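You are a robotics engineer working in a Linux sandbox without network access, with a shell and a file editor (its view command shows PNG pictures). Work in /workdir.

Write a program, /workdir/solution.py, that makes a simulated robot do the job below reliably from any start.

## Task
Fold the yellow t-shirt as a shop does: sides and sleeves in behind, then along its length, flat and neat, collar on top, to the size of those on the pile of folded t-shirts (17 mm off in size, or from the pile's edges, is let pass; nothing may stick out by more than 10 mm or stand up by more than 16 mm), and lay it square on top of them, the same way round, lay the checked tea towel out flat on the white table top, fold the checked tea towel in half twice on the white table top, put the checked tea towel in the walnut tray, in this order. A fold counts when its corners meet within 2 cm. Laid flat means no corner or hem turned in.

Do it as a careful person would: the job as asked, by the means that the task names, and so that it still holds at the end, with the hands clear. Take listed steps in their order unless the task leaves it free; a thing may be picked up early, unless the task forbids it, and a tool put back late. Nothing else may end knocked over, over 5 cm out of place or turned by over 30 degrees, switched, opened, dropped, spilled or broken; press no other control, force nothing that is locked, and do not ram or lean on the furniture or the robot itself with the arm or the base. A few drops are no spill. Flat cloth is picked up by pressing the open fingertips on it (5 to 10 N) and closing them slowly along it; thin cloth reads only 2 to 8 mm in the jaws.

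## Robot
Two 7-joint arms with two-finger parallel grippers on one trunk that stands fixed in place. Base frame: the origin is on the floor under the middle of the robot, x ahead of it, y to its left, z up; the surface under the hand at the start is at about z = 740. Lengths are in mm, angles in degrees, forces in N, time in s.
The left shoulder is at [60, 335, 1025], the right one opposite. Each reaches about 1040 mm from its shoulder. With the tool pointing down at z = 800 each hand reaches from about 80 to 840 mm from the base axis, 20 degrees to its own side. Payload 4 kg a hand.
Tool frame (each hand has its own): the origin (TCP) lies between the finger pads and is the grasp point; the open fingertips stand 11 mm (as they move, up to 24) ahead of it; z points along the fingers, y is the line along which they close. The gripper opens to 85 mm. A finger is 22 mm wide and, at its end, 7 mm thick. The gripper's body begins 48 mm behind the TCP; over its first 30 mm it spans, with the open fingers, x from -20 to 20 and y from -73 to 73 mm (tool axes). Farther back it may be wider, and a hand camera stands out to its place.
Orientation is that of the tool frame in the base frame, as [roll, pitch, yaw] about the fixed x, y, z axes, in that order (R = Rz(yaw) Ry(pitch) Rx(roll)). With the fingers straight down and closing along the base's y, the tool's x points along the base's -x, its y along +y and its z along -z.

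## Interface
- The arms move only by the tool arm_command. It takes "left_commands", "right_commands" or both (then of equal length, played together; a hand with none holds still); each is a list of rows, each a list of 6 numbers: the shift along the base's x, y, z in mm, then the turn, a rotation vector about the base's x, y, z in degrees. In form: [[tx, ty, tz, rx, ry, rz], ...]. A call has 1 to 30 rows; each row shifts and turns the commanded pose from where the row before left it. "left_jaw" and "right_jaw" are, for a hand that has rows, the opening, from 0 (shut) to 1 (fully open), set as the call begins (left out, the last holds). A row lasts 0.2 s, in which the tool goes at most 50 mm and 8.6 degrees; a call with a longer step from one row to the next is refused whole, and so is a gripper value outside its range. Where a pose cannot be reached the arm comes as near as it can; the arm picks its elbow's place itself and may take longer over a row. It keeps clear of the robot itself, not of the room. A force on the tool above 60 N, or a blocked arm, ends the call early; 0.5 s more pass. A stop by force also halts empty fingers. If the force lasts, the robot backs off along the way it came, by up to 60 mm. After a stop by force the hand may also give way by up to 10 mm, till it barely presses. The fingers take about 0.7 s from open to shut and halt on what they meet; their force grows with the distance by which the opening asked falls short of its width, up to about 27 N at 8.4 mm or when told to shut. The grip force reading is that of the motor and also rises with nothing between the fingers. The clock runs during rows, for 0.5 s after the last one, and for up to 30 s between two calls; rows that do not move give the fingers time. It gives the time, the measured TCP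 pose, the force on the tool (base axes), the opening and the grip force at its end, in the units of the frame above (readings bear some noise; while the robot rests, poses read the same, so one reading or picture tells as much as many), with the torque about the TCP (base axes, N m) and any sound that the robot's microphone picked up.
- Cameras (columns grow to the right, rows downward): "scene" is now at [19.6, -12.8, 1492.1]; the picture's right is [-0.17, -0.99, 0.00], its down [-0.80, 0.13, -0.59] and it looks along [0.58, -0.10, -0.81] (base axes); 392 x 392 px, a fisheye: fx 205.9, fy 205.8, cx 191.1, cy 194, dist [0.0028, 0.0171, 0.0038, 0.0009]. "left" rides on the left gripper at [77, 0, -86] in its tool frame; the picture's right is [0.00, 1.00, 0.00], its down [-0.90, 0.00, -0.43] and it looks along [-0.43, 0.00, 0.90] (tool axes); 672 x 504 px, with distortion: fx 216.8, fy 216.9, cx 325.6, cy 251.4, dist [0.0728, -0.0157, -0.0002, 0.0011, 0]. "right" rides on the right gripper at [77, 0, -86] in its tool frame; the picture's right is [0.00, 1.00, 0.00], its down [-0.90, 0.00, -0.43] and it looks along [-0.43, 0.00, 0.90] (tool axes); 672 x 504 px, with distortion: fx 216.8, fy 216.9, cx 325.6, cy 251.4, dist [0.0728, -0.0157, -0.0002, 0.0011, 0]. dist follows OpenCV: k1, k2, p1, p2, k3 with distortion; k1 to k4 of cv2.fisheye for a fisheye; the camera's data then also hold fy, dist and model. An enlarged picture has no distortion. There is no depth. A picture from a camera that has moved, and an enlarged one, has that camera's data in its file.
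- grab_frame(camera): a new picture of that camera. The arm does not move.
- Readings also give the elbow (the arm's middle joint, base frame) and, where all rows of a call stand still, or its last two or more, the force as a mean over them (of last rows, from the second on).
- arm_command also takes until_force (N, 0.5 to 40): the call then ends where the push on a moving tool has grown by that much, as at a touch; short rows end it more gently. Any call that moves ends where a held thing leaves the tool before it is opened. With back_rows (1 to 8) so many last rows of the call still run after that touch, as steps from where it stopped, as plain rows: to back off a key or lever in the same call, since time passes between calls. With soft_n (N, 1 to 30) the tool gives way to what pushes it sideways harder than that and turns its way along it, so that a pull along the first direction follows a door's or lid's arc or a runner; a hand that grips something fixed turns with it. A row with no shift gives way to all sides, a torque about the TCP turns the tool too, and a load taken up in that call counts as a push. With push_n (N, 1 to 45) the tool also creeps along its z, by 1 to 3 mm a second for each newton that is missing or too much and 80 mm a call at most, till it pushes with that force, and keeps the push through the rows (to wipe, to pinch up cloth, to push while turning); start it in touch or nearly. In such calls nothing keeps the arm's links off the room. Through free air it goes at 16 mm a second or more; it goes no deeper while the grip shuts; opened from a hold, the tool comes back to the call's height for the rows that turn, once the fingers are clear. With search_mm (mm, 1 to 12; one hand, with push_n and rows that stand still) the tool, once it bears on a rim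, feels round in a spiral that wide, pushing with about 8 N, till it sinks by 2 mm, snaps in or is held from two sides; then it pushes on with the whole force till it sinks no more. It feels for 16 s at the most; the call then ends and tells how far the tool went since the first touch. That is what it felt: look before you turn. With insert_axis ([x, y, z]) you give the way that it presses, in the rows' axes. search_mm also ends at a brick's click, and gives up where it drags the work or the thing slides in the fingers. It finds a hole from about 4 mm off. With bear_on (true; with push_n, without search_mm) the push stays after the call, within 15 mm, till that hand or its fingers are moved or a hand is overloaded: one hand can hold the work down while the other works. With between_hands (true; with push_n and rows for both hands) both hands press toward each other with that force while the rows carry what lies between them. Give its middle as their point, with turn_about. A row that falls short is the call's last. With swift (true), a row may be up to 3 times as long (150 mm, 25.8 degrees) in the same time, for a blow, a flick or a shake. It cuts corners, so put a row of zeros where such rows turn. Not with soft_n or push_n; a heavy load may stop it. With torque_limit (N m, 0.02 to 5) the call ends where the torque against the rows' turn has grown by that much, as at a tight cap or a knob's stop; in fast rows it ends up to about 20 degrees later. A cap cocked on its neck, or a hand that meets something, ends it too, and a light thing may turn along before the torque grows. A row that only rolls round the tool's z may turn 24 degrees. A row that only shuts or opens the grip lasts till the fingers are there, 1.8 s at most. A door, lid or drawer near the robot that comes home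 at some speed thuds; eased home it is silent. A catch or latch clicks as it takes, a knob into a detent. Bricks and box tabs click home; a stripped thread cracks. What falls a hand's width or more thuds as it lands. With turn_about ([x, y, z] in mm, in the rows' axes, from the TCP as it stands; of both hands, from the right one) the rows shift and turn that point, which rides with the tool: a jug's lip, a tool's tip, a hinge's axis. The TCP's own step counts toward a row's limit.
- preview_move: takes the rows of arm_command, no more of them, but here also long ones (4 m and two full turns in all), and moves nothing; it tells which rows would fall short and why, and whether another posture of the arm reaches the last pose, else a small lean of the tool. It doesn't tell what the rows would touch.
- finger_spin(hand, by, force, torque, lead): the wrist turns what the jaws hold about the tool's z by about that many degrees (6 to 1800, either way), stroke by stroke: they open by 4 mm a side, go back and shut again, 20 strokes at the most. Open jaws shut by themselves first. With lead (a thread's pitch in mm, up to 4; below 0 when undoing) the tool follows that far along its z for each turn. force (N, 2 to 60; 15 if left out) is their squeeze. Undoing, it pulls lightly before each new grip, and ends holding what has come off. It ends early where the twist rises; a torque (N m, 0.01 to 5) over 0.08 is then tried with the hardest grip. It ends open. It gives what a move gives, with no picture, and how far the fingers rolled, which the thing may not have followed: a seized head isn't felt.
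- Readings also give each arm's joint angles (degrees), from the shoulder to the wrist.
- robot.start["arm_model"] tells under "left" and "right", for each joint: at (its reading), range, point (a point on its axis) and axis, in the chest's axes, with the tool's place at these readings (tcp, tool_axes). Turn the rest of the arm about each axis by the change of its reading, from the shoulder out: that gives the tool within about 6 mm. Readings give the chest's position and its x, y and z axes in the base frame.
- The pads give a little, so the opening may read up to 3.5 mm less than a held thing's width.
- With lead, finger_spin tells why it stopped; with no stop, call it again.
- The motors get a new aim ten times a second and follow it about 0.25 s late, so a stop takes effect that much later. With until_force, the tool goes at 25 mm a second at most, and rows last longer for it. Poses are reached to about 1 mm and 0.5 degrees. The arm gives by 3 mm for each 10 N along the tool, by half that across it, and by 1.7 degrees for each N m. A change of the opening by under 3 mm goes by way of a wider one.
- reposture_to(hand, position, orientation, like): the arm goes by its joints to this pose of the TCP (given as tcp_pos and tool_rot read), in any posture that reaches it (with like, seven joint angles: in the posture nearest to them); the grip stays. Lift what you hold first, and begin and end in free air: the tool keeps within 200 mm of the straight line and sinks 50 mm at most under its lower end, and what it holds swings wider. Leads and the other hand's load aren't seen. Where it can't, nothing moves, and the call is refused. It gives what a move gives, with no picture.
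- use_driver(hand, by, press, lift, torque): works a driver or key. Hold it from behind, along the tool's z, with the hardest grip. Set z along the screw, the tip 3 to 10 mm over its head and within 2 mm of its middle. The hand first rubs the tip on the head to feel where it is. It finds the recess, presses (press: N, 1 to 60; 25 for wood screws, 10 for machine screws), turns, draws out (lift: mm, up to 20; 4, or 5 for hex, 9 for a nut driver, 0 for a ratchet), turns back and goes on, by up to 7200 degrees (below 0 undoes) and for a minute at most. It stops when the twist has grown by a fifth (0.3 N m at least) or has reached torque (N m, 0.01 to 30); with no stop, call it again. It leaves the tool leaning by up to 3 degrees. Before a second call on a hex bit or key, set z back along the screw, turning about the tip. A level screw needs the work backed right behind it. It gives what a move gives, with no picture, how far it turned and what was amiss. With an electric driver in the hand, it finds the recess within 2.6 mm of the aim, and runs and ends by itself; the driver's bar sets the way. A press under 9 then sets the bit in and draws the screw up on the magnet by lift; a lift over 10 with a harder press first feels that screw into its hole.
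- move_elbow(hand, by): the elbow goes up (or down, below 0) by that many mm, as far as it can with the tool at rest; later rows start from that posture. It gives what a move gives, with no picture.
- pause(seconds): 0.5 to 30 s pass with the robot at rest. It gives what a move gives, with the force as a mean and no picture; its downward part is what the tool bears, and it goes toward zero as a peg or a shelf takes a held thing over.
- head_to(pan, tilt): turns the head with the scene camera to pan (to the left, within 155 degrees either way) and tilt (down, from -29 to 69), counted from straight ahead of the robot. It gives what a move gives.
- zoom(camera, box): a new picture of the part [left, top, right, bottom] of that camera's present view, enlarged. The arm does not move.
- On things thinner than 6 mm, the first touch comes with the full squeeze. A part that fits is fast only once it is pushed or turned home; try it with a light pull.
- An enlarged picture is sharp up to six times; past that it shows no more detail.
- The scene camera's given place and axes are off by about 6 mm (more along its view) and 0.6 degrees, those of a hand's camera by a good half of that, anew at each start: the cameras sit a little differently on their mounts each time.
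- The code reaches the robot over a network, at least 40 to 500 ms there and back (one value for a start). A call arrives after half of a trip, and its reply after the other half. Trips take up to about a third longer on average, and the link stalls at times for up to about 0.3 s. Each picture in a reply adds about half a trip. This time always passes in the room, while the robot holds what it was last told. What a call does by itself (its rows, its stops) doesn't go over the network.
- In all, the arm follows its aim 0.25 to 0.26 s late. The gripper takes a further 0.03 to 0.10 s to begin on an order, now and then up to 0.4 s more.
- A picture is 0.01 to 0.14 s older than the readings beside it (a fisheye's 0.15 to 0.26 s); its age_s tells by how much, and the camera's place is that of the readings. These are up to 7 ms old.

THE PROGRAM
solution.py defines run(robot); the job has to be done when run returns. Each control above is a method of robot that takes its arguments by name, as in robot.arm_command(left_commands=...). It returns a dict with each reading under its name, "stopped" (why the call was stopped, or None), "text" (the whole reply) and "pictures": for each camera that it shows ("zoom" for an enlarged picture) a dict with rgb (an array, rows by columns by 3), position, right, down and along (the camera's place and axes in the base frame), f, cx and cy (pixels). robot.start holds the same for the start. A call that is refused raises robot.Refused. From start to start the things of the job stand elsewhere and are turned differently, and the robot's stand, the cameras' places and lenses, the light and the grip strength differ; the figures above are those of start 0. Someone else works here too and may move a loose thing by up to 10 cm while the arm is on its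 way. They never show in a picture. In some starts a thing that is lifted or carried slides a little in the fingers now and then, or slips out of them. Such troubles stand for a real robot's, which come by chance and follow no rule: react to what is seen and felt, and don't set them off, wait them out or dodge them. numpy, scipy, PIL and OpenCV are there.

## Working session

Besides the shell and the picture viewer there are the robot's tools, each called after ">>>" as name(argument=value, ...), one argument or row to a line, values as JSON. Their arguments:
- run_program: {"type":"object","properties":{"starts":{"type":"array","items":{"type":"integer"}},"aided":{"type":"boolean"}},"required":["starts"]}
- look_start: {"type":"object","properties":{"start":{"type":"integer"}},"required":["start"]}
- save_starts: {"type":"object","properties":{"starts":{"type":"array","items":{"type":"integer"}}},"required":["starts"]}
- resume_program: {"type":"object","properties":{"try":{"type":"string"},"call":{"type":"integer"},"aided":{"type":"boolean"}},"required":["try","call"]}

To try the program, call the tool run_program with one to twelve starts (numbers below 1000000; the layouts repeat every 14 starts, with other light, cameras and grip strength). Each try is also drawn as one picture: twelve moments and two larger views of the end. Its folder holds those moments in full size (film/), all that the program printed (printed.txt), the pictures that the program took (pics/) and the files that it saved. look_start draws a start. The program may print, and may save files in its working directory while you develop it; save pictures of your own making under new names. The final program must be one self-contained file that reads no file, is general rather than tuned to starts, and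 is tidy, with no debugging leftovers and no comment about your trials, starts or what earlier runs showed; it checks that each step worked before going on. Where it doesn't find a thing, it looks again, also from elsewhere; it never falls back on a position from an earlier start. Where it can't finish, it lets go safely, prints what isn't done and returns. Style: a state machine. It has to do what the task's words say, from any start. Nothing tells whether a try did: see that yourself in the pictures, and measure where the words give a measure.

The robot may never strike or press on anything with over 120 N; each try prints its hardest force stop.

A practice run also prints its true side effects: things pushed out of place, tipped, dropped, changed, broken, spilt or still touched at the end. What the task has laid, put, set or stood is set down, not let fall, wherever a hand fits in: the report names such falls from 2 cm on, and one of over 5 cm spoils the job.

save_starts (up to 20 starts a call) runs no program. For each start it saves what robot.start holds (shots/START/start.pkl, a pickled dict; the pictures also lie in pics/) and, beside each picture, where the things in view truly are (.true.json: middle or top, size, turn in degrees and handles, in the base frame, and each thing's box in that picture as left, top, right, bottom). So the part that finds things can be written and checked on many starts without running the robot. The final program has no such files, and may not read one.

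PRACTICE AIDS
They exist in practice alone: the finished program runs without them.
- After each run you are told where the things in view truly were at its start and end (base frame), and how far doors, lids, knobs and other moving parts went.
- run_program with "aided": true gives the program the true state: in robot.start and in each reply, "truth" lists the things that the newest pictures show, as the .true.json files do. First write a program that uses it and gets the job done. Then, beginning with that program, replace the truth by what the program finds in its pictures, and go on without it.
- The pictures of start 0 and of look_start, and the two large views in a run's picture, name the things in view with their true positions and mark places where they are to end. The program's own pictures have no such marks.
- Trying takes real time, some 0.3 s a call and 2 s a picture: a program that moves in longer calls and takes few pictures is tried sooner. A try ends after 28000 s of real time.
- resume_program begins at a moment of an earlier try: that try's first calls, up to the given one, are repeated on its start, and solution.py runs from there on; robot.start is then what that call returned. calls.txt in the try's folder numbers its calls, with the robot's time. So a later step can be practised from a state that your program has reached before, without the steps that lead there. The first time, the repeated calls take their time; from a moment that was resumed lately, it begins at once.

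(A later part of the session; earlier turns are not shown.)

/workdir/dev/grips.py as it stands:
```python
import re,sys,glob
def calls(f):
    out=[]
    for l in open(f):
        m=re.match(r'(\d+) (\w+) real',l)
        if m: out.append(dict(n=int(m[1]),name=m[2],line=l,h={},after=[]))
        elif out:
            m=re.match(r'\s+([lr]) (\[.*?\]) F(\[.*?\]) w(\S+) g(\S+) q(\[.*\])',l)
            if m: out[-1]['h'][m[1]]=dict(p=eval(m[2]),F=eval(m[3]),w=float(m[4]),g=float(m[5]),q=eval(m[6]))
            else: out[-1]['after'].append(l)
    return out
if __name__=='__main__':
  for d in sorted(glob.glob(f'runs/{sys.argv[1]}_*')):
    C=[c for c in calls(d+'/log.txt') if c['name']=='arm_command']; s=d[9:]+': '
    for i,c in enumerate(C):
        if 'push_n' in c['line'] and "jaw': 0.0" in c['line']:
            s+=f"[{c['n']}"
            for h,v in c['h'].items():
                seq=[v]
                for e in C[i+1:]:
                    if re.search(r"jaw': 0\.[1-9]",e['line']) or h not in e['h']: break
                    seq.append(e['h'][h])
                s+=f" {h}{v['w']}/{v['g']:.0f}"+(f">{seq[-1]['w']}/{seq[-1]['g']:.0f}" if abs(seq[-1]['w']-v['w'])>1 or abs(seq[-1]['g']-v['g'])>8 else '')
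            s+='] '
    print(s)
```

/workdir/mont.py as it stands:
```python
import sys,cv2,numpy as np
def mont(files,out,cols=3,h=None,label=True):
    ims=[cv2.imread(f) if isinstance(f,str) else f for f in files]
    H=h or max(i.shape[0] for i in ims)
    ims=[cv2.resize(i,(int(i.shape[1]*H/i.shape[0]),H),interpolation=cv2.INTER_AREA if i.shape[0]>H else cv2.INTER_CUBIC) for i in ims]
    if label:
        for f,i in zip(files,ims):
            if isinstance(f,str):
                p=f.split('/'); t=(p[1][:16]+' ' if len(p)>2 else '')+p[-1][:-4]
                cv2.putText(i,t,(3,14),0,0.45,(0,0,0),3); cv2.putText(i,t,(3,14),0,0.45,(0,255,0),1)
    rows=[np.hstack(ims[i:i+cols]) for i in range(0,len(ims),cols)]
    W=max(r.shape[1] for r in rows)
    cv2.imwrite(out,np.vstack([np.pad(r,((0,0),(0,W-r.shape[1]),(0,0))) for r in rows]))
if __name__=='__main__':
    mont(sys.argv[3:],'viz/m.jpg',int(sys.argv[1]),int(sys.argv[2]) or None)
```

>>> run_program(
  starts=[0,1,2,3,4,5,6,7,8,9,10,11],
  aided=true,
)

```text
start 0: the program ran to its end; ended at 341 s after 165 calls; force stops 0; side effects: none; picture: runs/009_start0/film.png
truly, at the start (base frame, mm): yellow t-shirt middle [770.0, 341.0, 773.0], its own corners (two of the hem, then the upper outer ends) [[714.0, 265.0, 742.0], [701.0, 441.0, 745.0], [769.0, 410.0, 741.0], [772.0, 320.0, 741.0]], the middle of its top edge [790.0, 405.0, 742.0], 18% lying open; checked tea towel middle [521.0, 357.0, 759.0], its own corners [[471.0, 359.0, 741.0], [431.0, 288.0, 762.0], [631.0, 350.0, 744.0], [615.0, 474.0, 741.0]], 22% lying open; white table top top [699.0, -40.0, 740.0], turned 90.0 degrees; linen tray top [647.0, -79.0, 746.0], turned 111.0 degrees; walnut tray middle [647.0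, -79.0, 755.0], turned 111.0 degrees; nylon collar middle [424.0, 635.0, 745.0], turned -90.0 degrees; long brass spacer middle [569.0, 658.0, 773.0], turned -90.0 degrees; domed nut middle [359.0, 645.0, 751.0], turned -90.0 degrees; long brass spacer middle [569.0, 708.0, 773.0], turned -90.0 degrees; grind wheel middle [424.0, 710.0, 746.0], turned -90.0 degrees; iron bridge middle [489.0, 710.0, 748.0], turned -90.0 degrees
truly, at the end (base frame, mm): yellow t-shirt middle [613.0, -460.0, 792.0], its own corners (two of the hem, then the upper outer ends) [[503.0, -418.0, 789.0], [633.0, -343.0, 792.0], [572.0, -413.0, 786.0], [584.0, -399.0, 795.0]], the middle of its top edge [559.0, -366.0, 783.0], 31% lying open; checked tea towel middle [521.0, 357.0, 759.0], its own corners [[471.0, 359.0, 741.0], [431.0, 288.0, 762.0], [631.0, 350.0, 744.0], [615.0, 474.0, 741.0]], 22% lying open; white table top top [699.0, -40.0, 740.0], turned 90.0 degrees; linen tray top [880.0, -407.0, 746.0], turned 96.0 degrees; domed nut middle [359.0, 645.0, 751.0], turned -90.0 degrees; nylon collar middle [424.0, 635.0, 745.0], turned -90.0 degrees; thumb nut middle [359.0, 710.0, 746.0], turned -90.0 degrees; grind wheel middle [424.0, 710.0, 746.0], turned -90.0 degrees; long brass spacer middle [569.0, 658.0, 773.0], turned -90.0 degrees; folded blue t-shirt middle [610.0, -455.0, 771.0], turned 28.0 degrees; iron bridge middle [489.0, 710.0, 748.0], turned -90.0 degrees; long brass spacer middle [569.0, 708.0, 773.0], turned -90.0 degrees; folded green t-shirt middle [617.0, -446.0, 750.0], turned 25.0 degrees; thumb nut middle [359.0, 770.0, 746.0], turned -90.0 degrees; burr spindle middle [569.0, 760.0, 820.0], turned -90.0 degrees; coil spring middle [424.0, 780.0,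 748.0], turned -90.0 degrees

start 1: the program ran to its end; ended at 336 s after 169 calls; force stops 0; side effects: none; picture: runs/009_start1/film.png
truly, at the start (base frame, mm): yellow t-shirt middle [789.0, 308.0, 773.0], its own corners (two of the hem, then the upper outer ends) [[760.0, 218.0, 742.0], [692.0, 381.0, 745.0], [766.0, 373.0, 741.0], [798.0, 288.0, 741.0]], the middle of its top edge [788.0, 375.0, 742.0], 18% lying open; checked tea towel middle [507.0, 318.0, 759.0], its own corners [[465.0, 317.0, 741.0], [415.0, 255.0, 761.0], [617.0, 293.0, 741.0], [547.0, 455.0, 741.0]], 21% lying open; white table top top [699.0, -40.0, 740.0], turned 90.0 degrees; linen tray top [789.0, -297.0, 746.0], turned -3.0 degrees; long brass spacer middle [569.0, 658.0, 773.0], turned -90.0 degrees; nylon collar middle [424.0, 635.0, 745.0], turned -90.0 degrees; long brass spacer middle [569.0, 708.0, 773.0], turned -90.0 degrees; domed nut middle [359.0, 645.0, 751.0], turned -90.0 degrees; pin block middle [569.0, 710.0, 752.0], turned -90.0 degrees; iron bridge middle [489.0, 710.0, 748.0], turned -90.0 degrees; burr spindle middle [569.0, 760.0, 820.0], turned -90.0 degrees; grind wheel middle [424.0, 710.0, 746.0], turned -90.0 degrees
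truly, at the end (base frame, mm): yellow t-shirt middle [486.0, -414.0, 793.0], its own corners (two of the hem, then the upper outer ends) [[421.0, -326.0, 789.0], [563.0, -319.0, 789.0], [469.0, -352.0, 787.0], [482.0, -348.0, 794.0]], the middle of its top edge [463.0, -307.0, 784.0], 31% lying open; checked tea towel middle [507.0, 318.0, 759.0], its own corners [[465.0, 317.0, 741.0], [415.0, 255.0, 761.0], [617.0, 293.0, 741.0], [547.0, 455.0, 741.0]], 21% lying open; white table top top [699.0, -40.0, 740.0], turned 90.0 degrees; linen tray top [783.0, -367.0, 746.0], turned -3.0 degrees; folded blue t-shirt middle [486.0, -410.0, 771.0], turned 4.0 degrees; domed nut middle [359.0, 645.0, 751.0], turned -90.0 degrees; nylon collar middle [424.0, 635.0, 745.0], turned -90.0 degrees; folded green t-shirt middle [490.0, -401.0, 750.0], turned 2.0 degrees; thumb nut middle [359.0, 710.0, 746.0], turned -90.0 degrees; grind wheel middle [424.0, 710.0, 746.0], turned -90.0 degrees; long brass spacer middle [569.0, 658.0, 773.0], turned -90.0 degrees; iron bridge middle [489.0, 710.0, 748.0], turned -90.0 degrees; long brass spacer middle [569.0, 708.0, 773.0], turned -90.0 degrees; thumb nut middle [359.0, 770.0, 746.0], turned -90.0 degrees; burr spindle middle [569.0, 760.0, 820.0], turned -90.0 degrees; coil spring middle [424.0, 780.0, 748.0], turned -90.0 degrees

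start 2: the program ran to its end; ended at 272 s after 166 calls; force stops 0; side effects: none; picture: runs/009_start2/film.png
truly, at the start (base frame, mm): yellow t-shirt middle [799.0, 521.0, 773.0], its own corners (two of the hem, then the upper outer ends) [[773.0, 430.0, 742.0], [699.0, 591.0, 745.0], [774.0, 585.0, 741.0], [808.0, 502.0, 741.0]], the middle of its top edge [796.0, 588.0, 742.0], 18% lying open; checked tea towel middle [511.0, 478.0, 761.0], its own corners [[471.0, 524.0, 741.0], [406.0, 459.0, 750.0], [619.0, 474.0, 741.0], [613.0, 565.0, 741.0]], 20% lying open; white table top top [699.0, 110.0, 740.0], turned 90.0 degrees; linen tray top [693.0, 42.0, 746.0], turned -161.0 degrees; walnut tray middle [693.0, 42.0, 755.0], turned -161.0 degrees
truly, at the end (base frame, mm): yellow t-shirt middle [585.0, -286.0, 793.0], its own corners (two of the hem, then the upper outer ends) [[495.0, -205.0, 792.0], [620.0, -189.0, 786.0], [537.0, -248.0, 793.0], [568.0, -232.0, 787.0]], the middle of its top edge [551.0, -180.0, 783.0], 31% lying open; checked tea towel middle [511.0, 478.0, 761.0], its own corners [[471.0, 524.0, 741.0], [406.0, 459.0, 750.0], [619.0, 474.0, 741.0], [613.0, 565.0, 741.0]], 20% lying open; white table top top [699.0, 110.0, 740.0], turned 90.0 degrees; linen tray top [860.0, -276.0, 746.0], turned -85.0 degrees; nylon collar middle [424.0, 785.0, 745.0], turned -90.0 degrees; domed nut middle [359.0, 795.0, 751.0], turned -90.0 degrees; folded blue t-shirt middle [583.0, -280.0, 771.0], turned 15.0 degrees; folded green t-shirt middle [586.0, -272.0, 750.0], turned 14.0 degrees; long brass spacer middle [569.0, 808.0, 773.0], turned -90.0 degrees; thumb nut middle [359.0, 860.0, 746.0], turned -90.0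 degrees; grind wheel middle [424.0, 860.0, 746.0], turned -90.0 degrees

start 3: the program ran to its end; ended at 296 s after 161 calls; force stops 0; side effects: none; picture: runs/009_start3/film.png
truly, at the start (base frame, mm): yellow t-shirt middle [796.0, 297.0, 773.0], its own corners (two of the hem, then the upper outer ends) [[748.0, 216.0, 742.0], [717.0, 390.0, 745.0], [787.0, 366.0, 741.0], [800.0, 276.0, 741.0]], the middle of its top edge [810.0, 363.0, 742.0], 18% lying open; checked tea towel middle [495.0, 273.0, 762.0], its own corners [[461.0, 291.0, 741.0], [395.0, 241.0, 761.0], [588.0, 250.0, 741.0], [592.0, 361.0, 741.0]], 19% lying open; white table top top [699.0, -90.0, 740.0], turned 90.0 degrees; linen tray top [769.0, -449.0, 746.0], turned -178.0 degrees; folded blue t-shirt middle [492.0, -458.0, 771.0], turned 4.0 degrees; folded green t-shirt middle [497.0, -444.0, 750.0], turned 1.0 degrees; nylon collar middle [424.0, 585.0, 745.0], turned -90.0 degrees; domed nut middle [359.0, 595.0, 751.0], turned -90.0 degrees; long brass spacer middle [569.0, 608.0, 773.0], turned -90.0 degrees
truly, at the end (base frame, mm): yellow t-shirt middle [495.0, -463.0, 790.0], its own corners (two of the hem, then the upper outer ends) [[412.0, -388.0, 788.0], [608.0, -399.0, 749.0], [525.0, -396.0, 793.0], [470.0, -384.0, 786.0]], the middle of its top edge [480.0, -347.0, 783.0], 35% lying open; checked tea towel middle [487.0, 339.0, 758.0], its own corners [[442.0, 356.0, 741.0], [374.0, 308.0, 762.0], [576.0, 278.0, 741.0], [621.0, 389.0, 741.0]], 21% lying open; white table top top [699.0, -90.0, 740.0], turned 90.0 degrees; linen tray top [769.0, -449.0, 746.0], turned -178.0 degrees; domed nut middle [359.0, 595.0, 751.0],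 turned -90.0 degrees; nylon collar middle [424.0, 585.0, 745.0], turned -90.0 degrees; folded green t-shirt middle [504.0, -447.0, 750.0], turned 1.0 degrees; thumb nut middle [359.0, 660.0, 746.0], turned -90.0 degrees; grind wheel middle [424.0, 660.0, 746.0], turned -90.0 degrees; long brass spacer middle [569.0, 608.0, 773.0], turned -90.0 degrees; iron bridge middle [489.0, 660.0, 748.0], turned -90.0 degrees; thumb nut middle [359.0, 720.0, 746.0], turned -90.0 degrees; long brass spacer middle [569.0, 658.0, 773.0], turned -90.0 degrees; burr spindle middle [569.0, 710.0, 820.0], turned -90.0 degrees; coil spring middle [424.0, 730.0, 748.0], turned -90.0 degrees; pin block middle [569.0, 660.0, 752.0], turned -90.0 degrees

start 4: the program ran to its end; ended at 308 s after 168 calls; force stops 0; side effects: none; picture: runs/009_start4/film.png
truly, at the start (base frame, mm): yellow t-shirt middle [786.0, 136.0, 773.0], its own corners (two of the hem, then the upper outer ends) [[733.0, 57.0, 742.0], [713.0, 233.0, 745.0], [782.0, 204.0, 741.0], [788.0, 114.0, 741.0]], the middle of its top edge [803.0, 201.0, 742.0], 18% lying open; checked tea towel middle [478.0, 133.0, 760.0], its own corners [[434.0, 178.0, 741.0], [358.0, 125.0, 756.0], [552.0, 71.0, 741.0], [599.0, 195.0, 741.0]], 21% lying open; white table top top [699.0, -190.0, 740.0], turned 90.0 degrees; linen tray top [726.0, -250.0, 746.0], turned -151.0 degrees; long brass spacer middle [569.0, 508.0, 773.0], turned -90.0 degrees; nylon collar middle [424.0, 485.0, 745.0], turned -90.0 degrees; domed nut middle [359.0, 495.0, 751.0], turned -90.0 degrees; long brass spacer middle [569.0, 558.0, 773.0], turned -90.0 degrees; burr spindle middle [569.0, 610.0, 820.0], turned -90.0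 degrees; iron bridge middle [489.0, 560.0, 748.0], turned -90.0 degrees; pin block middle [569.0, 560.0, 752.0], turned -90.0 degrees; grind wheel middle [424.0, 560.0, 746.0], turned -90.0 degrees
truly, at the end (base frame, mm): yellow t-shirt middle [552.0, -586.0, 792.0], its own corners (two of the hem, then the upper outer ends) [[463.0, -516.0, 790.0], [635.0, -481.0, 778.0], [530.0, -515.0, 788.0], [544.0, -532.0, 796.0]], the middle of its top edge [518.0, -481.0, 783.0], 32% lying open; checked tea towel middle [480.0, 268.0, 757.0], its own corners [[422.0, 244.0, 741.0], [362.0, 182.0, 775.0], [556.0, 216.0, 742.0], [603.0, 341.0, 741.0]], 22% lying open; white table top top [699.0, -190.0, 740.0], turned 90.0 degrees; linen tray top [825.0, -417.0, 746.0], turned 179.0 degrees; domed nut middle [359.0, 495.0, 751.0], turned -90.0 degrees; thumb nut middle [359.0, 560.0, 746.0], turned -90.0 degrees; nylon collar middle [424.0, 485.0, 745.0], turned -90.0 degrees; grind wheel middle [424.0, 560.0, 746.0], turned -90.0 degrees; thumb nut middle [359.0, 620.0, 746.0], turned -90.0 degrees; iron bridge middle [489.0, 560.0, 748.0], turned -90.0 degrees; coil spring middle [424.0, 630.0, 748.0], turned -90.0 degrees; burr spindle middle [569.0, 610.0, 820.0], turned -90.0 degrees; folded blue t-shirt middle [547.0, -579.0, 771.0], turned 12.0 degrees; long brass spacer middle [569.0, 508.0, 773.0], turned -90.0 degrees; long brass spacer middle [569.0, 558.0, 773.0], turned -90.0 degrees; folded green t-shirt middle [546.0, -567.0, 750.0], turned 7.0 degrees

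start 5: the program ran to its end; ended at 261 s after 169 calls; force stops 0; side effects: none; picture: runs/009_start5/film.png
truly, at the start (base frame, mm): yellow t-shirt middle [809.0, 328.0, 773.0], its own corners (two of the hem, then the upper outer ends) [[732.0, 273.0, 742.0], [773.0, 444.0, 745.0], [828.0, 394.0, 741.0], [804.0, 307.0, 741.0]], the middle of its top edge [848.0, 383.0, 742.0], 18% lying open; checked tea towel middle [486.0, 344.0, 762.0], its own corners [[451.0, 363.0, 741.0], [388.0, 308.0, 766.0], [594.0, 322.0, 741.0], [571.0, 429.0, 741.0]], 19% lying open; white table top top [699.0, -40.0, 740.0], turned 90.0 degrees; linen tray top [580.0, -39.0, 746.0], turned -69.0 degrees; walnut tray middle [580.0, -39.0, 755.0], turned -69.0 degrees; nylon collar middle [424.0, 635.0, 745.0], turned -90.0 degrees; domed nut middle [359.0, 645.0, 751.0], turned -90.0 degrees
truly, at the end (base frame, mm): yellow t-shirt middle [581.0, -375.0, 783.0], its own corners (two of the hem, then the upper outer ends) [[502.0, -252.0, 742.0], [716.0, -263.0, 742.0], [631.0, -435.0, 802.0], [455.0, -447.0, 746.0]], the middle of its top edge [580.0, -308.0, 790.0], 38% lying open; checked tea towel middle [486.0, 344.0, 762.0], its own corners [[451.0, 363.0, 741.0], [388.0, 308.0, 766.0], [594.0, 322.0, 741.0], [571.0, 429.0, 741.0]], 19% lying open; white table top top [699.0, -40.0, 740.0], turned 90.0 degrees; linen tray top [842.0, -405.0, 746.0], turned -99.0 degrees; domed nut middle [359.0, 645.0, 751.0], turned -90.0 degrees; nylon collar middle [424.0, 635.0, 745.0], turned -90.0 degrees; thumb nut middle [359.0, 710.0, 746.0], turned -90.0 degrees; grind wheel middle [424.0, 710.0, 746.0], turned -90.0 degrees; long brass spacer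 middle [569.0, 658.0, 773.0], turned -90.0 degrees; iron bridge middle [489.0, 710.0, 748.0], turned -90.0 degrees; folded blue t-shirt middle [584.0, -378.0, 771.0], turned 0.0 degrees; long brass spacer middle [569.0, 708.0, 773.0], turned -90.0 degrees; thumb nut middle [359.0, 770.0, 746.0], turned -90.0 degrees; burr spindle middle [569.0, 760.0, 820.0], turned -90.0 degrees; folded green t-shirt middle [592.0, -371.0, 750.0], turned -2.0 degrees; coil spring middle [424.0, 780.0, 748.0], turned -90.0 degrees

start 6: the program ran to its end; ended at 295 s after 166 calls; force stops 0; side effects: none; picture: runs/009_start6/film.png
truly, at the start (base frame, mm): yellow t-shirt middle [794.0, 323.0, 773.0], its own corners (two of the hem, then the upper outer ends) [[740.0, 244.0, 742.0], [721.0, 420.0, 745.0], [789.0, 391.0, 741.0], [796.0, 301.0, 741.0]], the middle of its top edge [811.0, 388.0, 742.0], 18% lying open; checked tea towel middle [484.0, 241.0, 759.0], its own corners [[447.0, 248.0, 741.0], [401.0, 181.0, 762.0], [587.0, 233.0, 741.0], [574.0, 331.0, 741.0]], 20% lying open; white table top top [699.0, -90.0, 740.0], turned 90.0 degrees; linen tray top [738.0, -183.0, 746.0], turned 23.0 degrees; long brass spacer middle [569.0, 608.0, 773.0], turned -90.0 degrees; nylon collar middle [424.0, 585.0, 745.0], turned -90.0 degrees; domed nut middle [359.0, 595.0, 751.0], turned -90.0 degrees; long brass spacer middle [569.0, 658.0, 773.0], turned -90.0 degrees; iron bridge middle [489.0, 660.0, 748.0], turned -90.0 degrees; burr spindle middle [569.0, 710.0, 820.0], turned -90.0 degrees; pin block middle [569.0, 660.0, 752.0], turned -90.0 degrees; grind wheel middle [424.0, 660.0, 746.0], turned -90.0 degrees; walnut tray middle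 [738.0, -183.0, 755.0], turned 23.0 degrees
truly, at the end (base frame, mm): yellow t-shirt middle [532.0, -526.0, 784.0], its own corners (two of the hem, then the upper outer ends) [[465.0, -372.0, 742.0], [639.0, -438.0, 742.0], [612.0, -605.0, 780.0], [416.0, -536.0, 774.0]], the middle of its top edge [550.0, -470.0, 790.0], 38% lying open; checked tea towel middle [482.0, 247.0, 758.0], its own corners [[444.0, 249.0, 741.0], [391.0, 194.0, 763.0], [587.0, 230.0, 741.0], [577.0, 333.0, 741.0]], 20% lying open; white table top top [699.0, -90.0, 740.0], turned 90.0 degrees; linen tray top [844.0, -372.0, 746.0], turned -7.0 degrees; domed nut middle [359.0, 595.0, 751.0], turned -90.0 degrees; nylon collar middle [424.0, 585.0, 745.0], turned -90.0 degrees; folded blue t-shirt middle [520.0, -534.0, 771.0], turned -14.0 degrees; thumb nut middle [359.0, 660.0, 746.0], turned -90.0 degrees; grind wheel middle [424.0, 660.0, 746.0], turned -90.0 degrees; long brass spacer middle [569.0, 608.0, 773.0], turned -90.0 degrees; iron bridge middle [489.0, 660.0, 748.0], turned -90.0 degrees; thumb nut middle [359.0, 720.0, 746.0], turned -90.0 degrees; long brass spacer middle [569.0, 658.0, 773.0], turned -90.0 degrees; burr spindle middle [569.0, 710.0, 820.0], turned -90.0 degrees; coil spring middle [424.0, 730.0, 748.0], turned -90.0 degrees; pin block middle [569.0, 660.0, 752.0], turned -90.0 degrees

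start 7: the program ran to its end; ended at 265 s after 157 calls; force stops 0; side effects: none; picture: runs/009_start7/film.png
truly, at the start (base frame, mm): yellow t-shirt middle [778.0, 440.0, 773.0], its own corners (two of the hem, then the upper outer ends) [[727.0, 360.0, 742.0], [703.0, 535.0, 745.0], [773.0, 508.0, 741.0], [782.0, 419.0, 741.0]], the middle of its top edge [795.0, 505.0, 742.0], 19% lying open; checked tea towel middle [536.0, 351.0, 763.0], its own corners [[489.0, 358.0, 741.0], [454.0, 304.0, 774.0], [639.0, 329.0, 741.0], [611.0, 456.0, 743.0]], 20% lying open; white table top top [699.0, 10.0, 740.0], turned 90.0 degrees; linen tray top [788.0, -356.0, 746.0], turned 76.0 degrees; folded blue t-shirt middle [511.0, -268.0, 771.0], turned -2.0 degrees; folded green t-shirt middle [522.0, -258.0, 750.0], turned -5.0 degrees
truly, at the end (base frame, mm): yellow t-shirt middle [505.0, -273.0, 790.0], its own corners (two of the hem, then the upper outer ends) [[404.0, -183.0, 746.0], [628.0, -200.0, 782.0], [498.0, -221.0, 787.0], [414.0, -189.0, 777.0]], the middle of its top edge [529.0, -158.0, 783.0], 33% lying open; checked tea towel middle [485.0, 474.0, 757.0], its own corners [[429.0, 490.0, 741.0], [397.0, 449.0, 775.0], [616.0, 379.0, 741.0], [578.0, 556.0, 744.0]], 27% lying open; white table top top [699.0, 10.0, 740.0], turned 90.0 degrees; linen tray top [788.0, -356.0, 746.0], turned 76.0 degrees; domed nut middle [359.0, 695.0, 751.0], turned -90.0 degrees; nylon collar middle [424.0, 685.0, 745.0], turned -90.0 degrees; thumb nut middle [359.0, 760.0, 746.0], turned -90.0 degrees; long brass spacer middle [569.0, 708.0, 773.0], turned -90.0 degrees; grind wheel middle [424.0, 760.0, 746.0], turned -90.0 degrees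; folded blue t-shirt middle [515.0, -272.0, 771.0], turned -2.0 degrees; iron bridge middle [489.0, 760.0, 748.0], turned -90.0 degrees; folded green t-shirt middle [524.0, -266.0, 750.0], turned -4.0 degrees; long brass spacer middle [569.0, 758.0, 773.0], turned -90.0 degrees; thumb nut middle [359.0, 820.0, 746.0], turned -90.0 degrees; burr spindle middle [569.0, 810.0, 820.0], turned -90.0 degrees; pin block middle [569.0, 760.0, 752.0], turned -90.0 degrees

start 8: the program ran to its end; ended at 315 s after 156 calls; force stops 0; side effects: none; picture: runs/009_start8/film.png
truly, at the start (base frame, mm): yellow t-shirt middle [787.0, 250.0, 773.0], its own corners (two of the hem, then the upper outer ends) [[760.0, 159.0, 742.0], [688.0, 320.0, 745.0], [762.0, 314.0, 741.0], [796.0, 231.0, 741.0]], the middle of its top edge [784.0, 317.0, 742.0], 18% lying open; checked tea towel middle [509.0, 303.0, 759.0], its own corners [[443.0, 346.0, 741.0], [424.0, 243.0, 773.0], [615.0, 311.0, 741.0], [603.0, 406.0, 741.0]], 20% lying open; white table top top [699.0, -90.0, 740.0], turned 90.0 degrees; linen tray top [760.0, -308.0, 746.0], turned 77.0 degrees
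truly, at the end (base frame, mm): yellow t-shirt middle [521.0, -518.0, 790.0], its own corners (two of the hem, then the upper outer ends) [[450.0, -428.0, 786.0], [597.0, -453.0, 756.0], [586.0, -436.0, 781.0], [446.0, -451.0, 788.0]], the middle of its top edge [504.0, -395.0, 788.0], 34% lying open; checked tea towel middle [509.0, 303.0, 759.0], its own corners [[443.0, 346.0, 741.0], [424.0, 243.0, 773.0], [615.0, 311.0, 741.0], [603.0, 406.0, 741.0]], 20% lying open; white table top top [699.0, -90.0, 740.0], turned 90.0 degrees; linen tray top [780.0, -376.0, 746.0], turned 2.0 degrees; folded blue t-shirt middle [498.0, -509.0, 771.0], turned 3.0 degrees; domed nut middle [359.0, 595.0, 751.0], turned -90.0 degrees; nylon collar middle [424.0, 585.0, 745.0], turned -90.0 degrees; folded green t-shirt middle [502.0, -501.0, 750.0], turned 2.0 degrees; thumb nut middle [359.0, 660.0, 746.0], turned -90.0 degrees; grind wheel middle [424.0, 660.0, 746.0], turned -90.0 degrees; long brass spacer middle [569.0, 608.0, 773.0], turned -90.0 degrees; iron bridge middle [489.0, 660.0, 748.0], turned -90.0 degrees; thumb nut middle [359.0, 720.0, 746.0], turned -90.0 degrees; long brass spacer middle [569.0, 658.0, 773.0], turned -90.0 degrees; burr spindle middle [569.0, 710.0, 820.0], turned -90.0 degrees; coil spring middle [424.0, 730.0, 748.0], turned -90.0 degrees

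start 9: the program ran to its end; ended at 316 s after 166 calls; force stops 0; side effects: none; picture: runs/009_start9/film.png
truly, at the start (base frame, mm): yellow t-shirt middle [785.0, 367.0, 773.0], its own corners (two of the hem, then the upper outer ends) [[745.0, 281.0, 742.0], [699.0, 452.0, 745.0], [771.0, 434.0, 741.0], [791.0, 346.0, 741.0]], the middle of its top edge [793.0, 434.0, 742.0], 18% lying open; checked tea towel middle [487.0, 364.0, 759.0], its own corners [[434.0, 378.0, 741.0], [409.0, 295.0, 760.0], [585.0, 378.0, 741.0], [564.0, 489.0, 741.0]], 20% lying open; white table top top [699.0, -40.0, 740.0], turned 90.0 degrees; linen tray top [684.0, -15.0, 746.0], turned 107.0 degrees; walnut tray middle [684.0, -15.0, 755.0], turned 107.0 degrees; folded blue t-shirt middle [579.0, -348.0, 771.0], turned 13.0 degrees
truly, at the end (base frame, mm): yellow t-shirt middle [574.0, -342.0, 781.0], its own corners (two of the hem, then the upper outer ends) [[446.0, -227.0, 742.0], [584.0, -234.0, 743.0], [691.0, -380.0, 749.0], [481.0, -458.0, 777.0]], the middle of its top edge [567.0, -279.0, 791.0], 37% lying open; checked tea towel middle [487.0, 364.0, 759.0], its own corners [[434.0, 378.0, 741.0], [409.0, 295.0, 760.0], [585.0, 378.0, 741.0], [564.0, 489.0, 741.0]], 20% lying open; white table top top [699.0, -40.0, 740.0], turned 90.0 degrees; linen tray top [863.0, -341.0, 746.0], turned 93.0 degrees; domed nut middle [359.0, 645.0, 751.0], turned -90.0 degrees; nylon collar middle [424.0, 635.0, 745.0], turned -90.0 degrees; thumb nut middle [359.0, 710.0, 746.0], turned -90.0 degrees; grind wheel middle [424.0, 710.0, 746.0], turned -90.0 degrees; long brass spacer middle [569.0, 658.0, 773.0], turned -90.0 degrees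; iron bridge middle [489.0, 710.0, 748.0], turned -90.0 degrees; folded blue t-shirt middle [576.0, -355.0, 771.0], turned 12.0 degrees; long brass spacer middle [569.0, 708.0, 773.0], turned -90.0 degrees; thumb nut middle [359.0, 770.0, 746.0], turned -90.0 degrees; burr spindle middle [569.0, 760.0, 820.0], turned -90.0 degrees; coil spring middle [424.0, 780.0, 748.0], turned -90.0 degrees; pin block middle [569.0, 710.0, 752.0], turned -90.0 degrees

start 10: the program ran to its end; ended at 325 s after 169 calls; force stops 0; side effects: none; picture: runs/009_start10/film.png
truly, at the start (base frame, mm): yellow t-shirt middle [787.0, 184.0, 773.0], its own corners (two of the hem, then the upper outer ends) [[732.0, 106.0, 742.0], [716.0, 282.0, 745.0], [784.0, 252.0, 741.0], [789.0, 162.0, 741.0]], the middle of its top edge [806.0, 248.0, 742.0], 19% lying open; checked tea towel middle [515.0, 209.0, 759.0], its own corners [[477.0, 230.0, 741.0], [399.0, 187.0, 755.0], [622.0, 153.0, 741.0], [654.0, 277.0, 741.0]], 23% lying open; white table top top [699.0, -190.0, 740.0], turned 90.0 degrees; linen tray top [558.0, -193.0, 746.0], turned 8.0 degrees; walnut tray middle [558.0, -193.0, 755.0], turned 8.0 degrees; long brass spacer middle [569.0, 508.0, 773.0], turned -90.0 degrees; nylon collar middle [424.0, 485.0, 745.0], turned -90.0 degrees; domed nut middle [359.0, 495.0, 751.0], turned -90.0 degrees; long brass spacer middle [569.0, 558.0, 773.0], turned -90.0 degrees; iron bridge middle [489.0, 560.0, 748.0], turned -90.0 degrees
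truly, at the end (base frame, mm): yellow t-shirt middle [573.0, -555.0, 792.0], its own corners (two of the hem, then the upper outer ends) [[486.0, -501.0, 794.0], [643.0, -444.0, 775.0], [555.0, -485.0, 788.0], [532.0, -494.0, 791.0]], the middle of its top edge [532.0, -453.0, 783.0], 32% lying open; checked tea towel middle [483.0, 296.0, 755.0], its own corners [[434.0, 311.0, 741.0], [364.0, 259.0, 758.0], [625.0, 201.0, 741.0], [632.0, 320.0, 741.0]], 27% lying open; white table top top [699.0, -190.0, 740.0], turned 90.0 degrees; linen tray top [841.0, -433.0, 746.0], turned 8.0 degrees; domed nut middle [359.0, 495.0, 751.0], turned -90.0 degrees; thumb nut middle [359.0, 560.0, 746.0], turned -90.0 degrees; grind wheel middle [424.0, 560.0, 746.0], turned -90.0 degrees; nylon collar middle [424.0, 485.0, 745.0], turned -90.0 degrees; thumb nut middle [359.0, 620.0, 746.0], turned -90.0 degrees; coil spring middle [424.0, 630.0, 748.0], turned -90.0 degrees; iron bridge middle [489.0, 560.0, 748.0], turned -90.0 degrees; burr spindle middle [569.0, 610.0, 820.0], turned -90.0 degrees; long brass spacer middle [569.0, 508.0, 773.0], turned -90.0 degrees; folded blue t-shirt middle [566.0, -549.0, 771.0], turned 21.0 degrees; long brass spacer middle [569.0, 558.0, 773.0], turned -90.0 degrees; folded green t-shirt middle [567.0, -539.0, 750.0], turned 18.0 degrees

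start 11: the program ran to its end; ended at 279 s after 156 calls; force stops 0; side effects: none; picture: runs/009_start11/film.png
truly, at the start (base frame, mm): yellow t-shirt middle [773.0, 509.0, 773.0], its own corners (two of the hem, then the upper outer ends) [[725.0, 428.0, 742.0], [695.0, 602.0, 745.0], [765.0, 577.0, 741.0], [777.0, 488.0, 741.0]], the middle of its top edge [787.0, 575.0, 742.0], 18% lying open; checked tea towel middle [486.0, 433.0, 760.0], its own corners [[441.0, 463.0, 741.0], [382.0, 403.0, 765.0], [561.0, 391.0, 741.0], [590.0, 528.0, 741.0]], 23% lying open; white table top top [699.0, 110.0, 740.0], turned 90.0 degrees; linen tray top [739.0, -219.0, 746.0], turned 90.0 degrees; folded blue t-shirt middle [475.0, -215.0, 771.0], turned 2.0 degrees; folded green t-shirt middle [481.0, -204.0, 750.0], turned 0.0 degrees
truly, at the end (base frame, mm): yellow t-shirt middle [491.0, -222.0, 790.0], its own corners (two of the hem, then the upper outer ends) [[415.0, -138.0, 789.0], [593.0, -147.0, 752.0], [517.0, -124.0, 783.0], [483.0, -177.0, 787.0]], the middle of its top edge [462.0, -107.0, 783.0], 33% lying open; checked tea towel middle [484.0, 504.0, 757.0], its own corners [[429.0, 510.0, 741.0], [369.0, 443.0, 755.0], [567.0, 480.0, 741.0], [579.0, 618.0, 741.0]], 25% lying open; white table top top [699.0, 110.0, 740.0], turned 90.0 degrees; linen tray top [739.0, -219.0, 746.0], turned 90.0 degrees; nylon collar middle [424.0, 785.0, 745.0], turned -90.0 degrees; domed nut middle [359.0, 795.0, 751.0], turned -90.0 degrees; folded blue t-shirt middle [480.0, -215.0, 771.0], turned 4.0 degrees; long brass spacer middle [569.0, 808.0, 773.0], turned -90.0 degrees; folded green t-shirt middle [482.0, -207.0, 750.0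], turned 3.0 degrees; thumb nut middle [359.0, 860.0, 746.0], turned -90.0 degrees; grind wheel middle [424.0, 860.0, 746.0], turned -90.0 degrees; iron bridge middle [489.0, 860.0, 748.0], turned -90.0 degrees
```

```bash
cd /workdir && for s in 0 1 2 3 4 5 6 7 8 9 10 11; do echo -n "== $s tops: "; grep -h "T yellow" runs/009_start$s/log.txt | sed -E "s/.*'top_z': ([0-9]+).*/\1/" | awk '{printf "%d ", $1-740}'; grep -hE "VARIANT|SETBACK|FIT|STRIP|Setback|PILE" runs/009_start$s/log.txt | cut -c1-150; done; python3 dev/grips.py 009
```

```text
== 0 tops: 103 94 465 42 455 36 185 29 188 28 248 74 74 74 73 VARIANT (112, 90, 0, 1)
FIT [957, 4] 178 [0.0, 0.1, 0.33, 0.97, 0.9] True
FIT [808, -28] 177 [0.56, 0.84, 0.89, 0.18, 0.25] True
STRIP widths [178, 183] box [444, 185] [610, 71] 176
PILE [492, -205] 31.8 [([493, -207, 771], 31.0), ([501, -202, 750], 28.0)]
STRIP widths [191, 262] box [257, 244] [522, -216] 123
ONPILE [-115, -112] [124, 116]
== 1 tops: 103 98 465 38 454 24 178 22 191 27 247 76 76 76 75 VARIANT (130, 90, 35, 1)
FIT [956, 23] -172 [0.0, 0.0, 0.03, 0.92, 0.8] True
FIT [797, -22] 177 [0.62, 0.82, 0.95, 0.27, 0.44] True
STRIP widths [178, 184] box [449, 189] [597, 68] 177
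PILE [494, -184] 6.4 [([493, -185, 771], 5.0), ([495, -179, 750], 3.0)]
STRIP widths [182, 272] box [250, 254] [528, -192] 100
ONPILE [-113, -113] [124, 124]
== 2 tops: 103 98 465 35 451 25 187 25 187 29 246 74 74 74 74 VARIANT (130, 90, 35, 1)
FIT [956, 113] 177 [0.0, 0.02, 0.36, 0.95, 0.92] True
FIT [811, 119] 179 [0.67, 0.93, 0.97, 0.84, 0.77] True
STRIP widths [178, 181] box [449, 186] [590, 68] 177
PILE [540, -191] 17.2 [([539, -192, 771], 16.0), ([542, -185, 750], 14.0)]
STRIP widths [184, 258] box [257, 242] [571, -203] 112
ONPILE [-111, -103] [127, 124]
== 3 tops: 103 96 459 42 453 29 186 26 185 25 246 72 72 72 72 VARIANT (112, 0, 0, 1)
FIT [959, 0] -177 [0.0, 0.06, 0.26, 0.81, 0.87] True
FIT [814, -11] 179 [0.75, 0.94, 0.89, 0.67, 0.68] True
STRIP widths [196, 208] box [427, 221] [602, 89] 180
PILE [497, -172] 6.8 [([497, -172, 771], 6.0), ([498, -166, 750], 4.0)]
STRIP widths [226, 268] box [272, 262] [524, -179] 103
ONPILE [-111, -114] [127, 140]
== 4 tops: 103 95 461 38 448 35 182 25 188 25 248 76 76 76 76 VARIANT (130, 90, 0, 1)
FIT [946, -53] 179 [0.0, 0.08, 0.4, 0.94, 0.94] True
FIT [806, -72] 178 [0.62, 0.89, 0.98, 0.69, 0.7] True
STRIP widths [169, 187] box [445, 187] [608, 71] 179
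PILE [492, -185] 17.8 [([492, -185, 771], 17.0), ([493, -180, 750], 14.0)]
STRIP widths [195, 265] box [256, 253] [524, -195] 109
ONPILE [-116, -115] [123, 121]
== 5 tops: 103 92 462 36 452 26 184 26 182 28 425 87 87 87 87 VARIANT (112, 90, 35, 2)
FIT [958, 35] -173 [0.0, 0.01, 0.22, 0.93, 0.95] True
FIT [812, -9] 177 [0.53, 0.76, 0.83, 0.77, 0.65] True
SETBACK a hand fell short of its path
STRIP widths [181, 177] box [445, 188] [593, 45] 178
PILE [552, -201] 1.8 [([552, -201, 771], 1.0), ([560, -198, 750], -1.0)]
STRIP widths [328, 203] box [249, 331] [567, -192] 83
ONPILE [-88, -123] [147, 189]
== 6 tops: 103 95 466 41 456 25 182 25 191 30 430 82 82 82 81 VARIANT (130, 90, 0, 2)
SETBACK stopped in row 1 (left hand): the held thing left the tool; the commanded pose is now the measured one
FIT [954, 23] -174 [0.0, 0.03, 0.79, 0.92, 0.93] True
FIT [800, -30] 177 [0.66, 0.95, 0.97, 0.43, 0.63] True
STRIP widths [172, 190] box [450, 191] [595, 69] 175
PILE [534, -192] -10.0 [([534, -192, 771], -11.0), ([547, -190, 750], -11.0)]
STRIP widths [286, 230] box [252, 278] [559, -168] 81
ONPILE [-82, -112] [149, 147]
== 7 tops: 103 95 464 43 458 28 187 29 185 34 246 80 80 80 79 VARIANT (112, 90, 35, 1)
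FIT [945, 120] -177 [0.0, 0.15, 0.5, 0.88, 0.82] True
FIT [814, 104] 179 [0.46, 0.43, 0.85, 0.67, 0.76] True
STRIP widths [187, 173] box [444, 190] [595, 68] 178
PILE [498, -175] 1.9 [([497, -174, 771], 1.0), ([505, -172, 750], -1.0)]
STRIP widths [189, 326] box [254, 308] [517, -186] 99
ONPILE [-113, -120] [123, 166]
== 8 tops: 103 98 460 42 456 25 181 22 188 33 249 83 83 83 82 VARIANT (112, 0, 30, 1)
FIT [952, -17] 174 [0.0, 0.07, 0.18, 0.98, 0.94] True
FIT [818, -4] -180 [0.72, 0.93, 0.87, 0.86, 0.85] True
STRIP widths [208, 183] box [436, 207] [594, 77] -181
PILE [496, -175] 4.4 [([495, -175, 771], 3.0), ([498, -169, 750], 2.0)]
STRIP widths [229, 255] box [263, 259] [528, -191] 99
ONPILE [-118, -116] [124, 128]
== 9 tops: 103 97 463 42 448 29 186 29 183 29 426 81 81 81 81 VARIANT (130, 90, 20, 2)
FIT [954, 61] -180 [0.0, 0.04, 0.36, 0.96, 0.93] True
FIT [808, 58] -180 [0.65, 0.9, 0.98, 0.63, 0.59] True
STRIP widths [192, 187] box [445, 195] [598, 67] -179
PILE [507, -196] 17.9 [([507, -197, 771], 17.0), ([510, -192, 750], 15.0)]
STRIP widths [304, 192] box [283, 285] [504, -179] 111
ONPILE [-86, -113] [174, 155]
== 10 tops: 103 96 462 38 453 32 184 24 183 29 247 75 75 75 74 VARIANT (112, 90, 20, 1)
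FIT [955, -55] 180 [0.0, 0.04, 0.42, 0.91, 0.95] True
FIT [808, -57] -180 [0.77, 0.86, 0.97, 0.54, 0.38] True
STRIP widths [178, 189] box [443, 197] [598, 71] 180
PILE [470, -201] 26.0 [([471, -203, 771], 25.0), ([477, -198, 750], 22.0)]
STRIP widths [192, 285] box [254, 265] [505, -213] 116
ONPILE [-115, -126] [121, 121]
== 11 tops: 103 96 466 43 450 30 183 31 187 32 248 75 75 75 75 VARIANT (130, 90, 20, 1)
FIT [958, 199] -173 [0.0, 0.0, 0.17, 0.66, 0.47] True
FIT [801, 169] 179 [0.44, 0.76, 0.93, 0.69, 0.61] True
STRIP widths [177, 187] box [446, 193] [580, 68] 178
PILE [476, -170] 5.4 [([475, -170, 771], 4.0), ([478, -164, 750], 2.0)]
STRIP widths [210, 245] box [262, 241] [508, -179] 100
ONPILE [-116, -113] [128, 117]
start0: [36 l6.4/10>4.6/28] [53 l3.6/27 r6.1/4>4.3/27] [73 l7.4/4>2.0/26 r3.6/27] [95 l4.0/11>3.1/27 r3.2/27] [113 l3.4/27 r3.8/7>3.4/28] [137 l4.8/26 r6.6/18>4.8/27] 
start1: [36 l6.0/9>4.4/30] [50 l2.9/30 r5.8/22] [69 l2.4/30 r3.1/30] [95 l3.9/10>3.5/30 r4.3/9>3.2/19] [115 l3.4/30 r3.5/9>3.5/30] [139 l7.3/6>4.1/30 r4.3/30] 
start10: [44 r5.0/37] [56 l3.4/37 r4.8/37] [74 l5.0/5>3.3/35 r4.8/4] [97 l3.5/36 r3.0/37] [113 l3.3/12 r2.4/37] [139 l6.8/8>4.3/36 r6.5/28] 
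start11: [32 l6.0/42] [45 l3.2/34 r5.6/27] [63 l2.6/42 r4.3/7] [86 l3.2/42 r3.7/16] [102 l3.1/42 r3.0/41] [126 l6.9/5>3.5/42 r5.9/12>4.2/41] 
start2: [36 l5.7/38] [48 l3.6/39 r5.4/28] [66 l5.6/4>4.3/6 r2.4/39] [89 l4.0/13>3.1/39 r2.8/39] [115 l3.2/34 r3.0/38] [138 l5.6/24>4.6/39 r5.1/26>3.6/38] 
start3: [32 l7.3/21] [44 l4.0/12>3.2/42 r6.0/23] [64 l3.1/41 r5.0/5>3.0/42] [87 l3.3/16 r3.9/14>3.1/40] [105 l3.5/42 r5.2/5>2.8/26] [130 l5.0/30 r5.6/8] 
start4: [42 r5.3/28] [54 l4.5/28 r5.0/18] [73 l5.6/4>2.4/28 r5.6/4>3.4/23] [96 l3.1/28 r3.8/10>3.3/28] [114 l5.1/5>3.9/27 r4.1/7>3.3/27] [138 l4.8/18 r6.1/11>5.2/28] 
start5: [36 l4.4/34] [48 l7.4/7>3.3/34 r4.0/34] [68 l3.1/34 r3.2/33] [95 l3.2/34 r3.3/30] [112 l3.1/12>2.7/34 r3.8/34] [138 l7.0/10>4.3/34 r4.0/34] 
start6: [42 l6.0/27] [54 l5.8/3>2.9/26 r4.8/22] [76 l5.3/5>1.7/27 r5.5/4>3.4/25] [98 l4.1/27 r3.2/6>2.5/27] [118 l4.0/27 r3.7/28] [140 l3.5/27 r2.9/27] 
start7: [32 l5.8/31] [44 l3.2/31 r5.2/30] [62 l3.2/31 r3.7/31] [80 l3.5/31 r4.2/12>3.3/31] [106 l4.5/30 r3.6/26] [129 l6.4/9>4.4/31 r2.3/12>2.5/31] 
start8: [36 l5.2/40] [48 l3.3/40 r5.2/28] [66 l5.0/4 r4.4/8>2.8/40] [89 l3.6/15 r3.3/14] [105 l3.2/37 r2.6/13>1.9/40] [129 l5.6/26>4.5/40 r3.2/39] 
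start9: [36 l6.4/26] [48 l4.0/25 r5.3/16] [66 l5.2/6 r2.3/23] [89 l3.6/26 r3.4/10>3.0/26] [110 l4.3/8>3.1/26 r3.8/26] [134 l3.4/26 r3.7/8>3.2/26] 
```

```bash
cd /workdir && python3 mont.py 7 300 $(for s in 0 1 2 4 10; do ls runs/009_start$s/v{04,06,10,11,12,13,14}*.jpg ; done)
```

```text
(no output)
```

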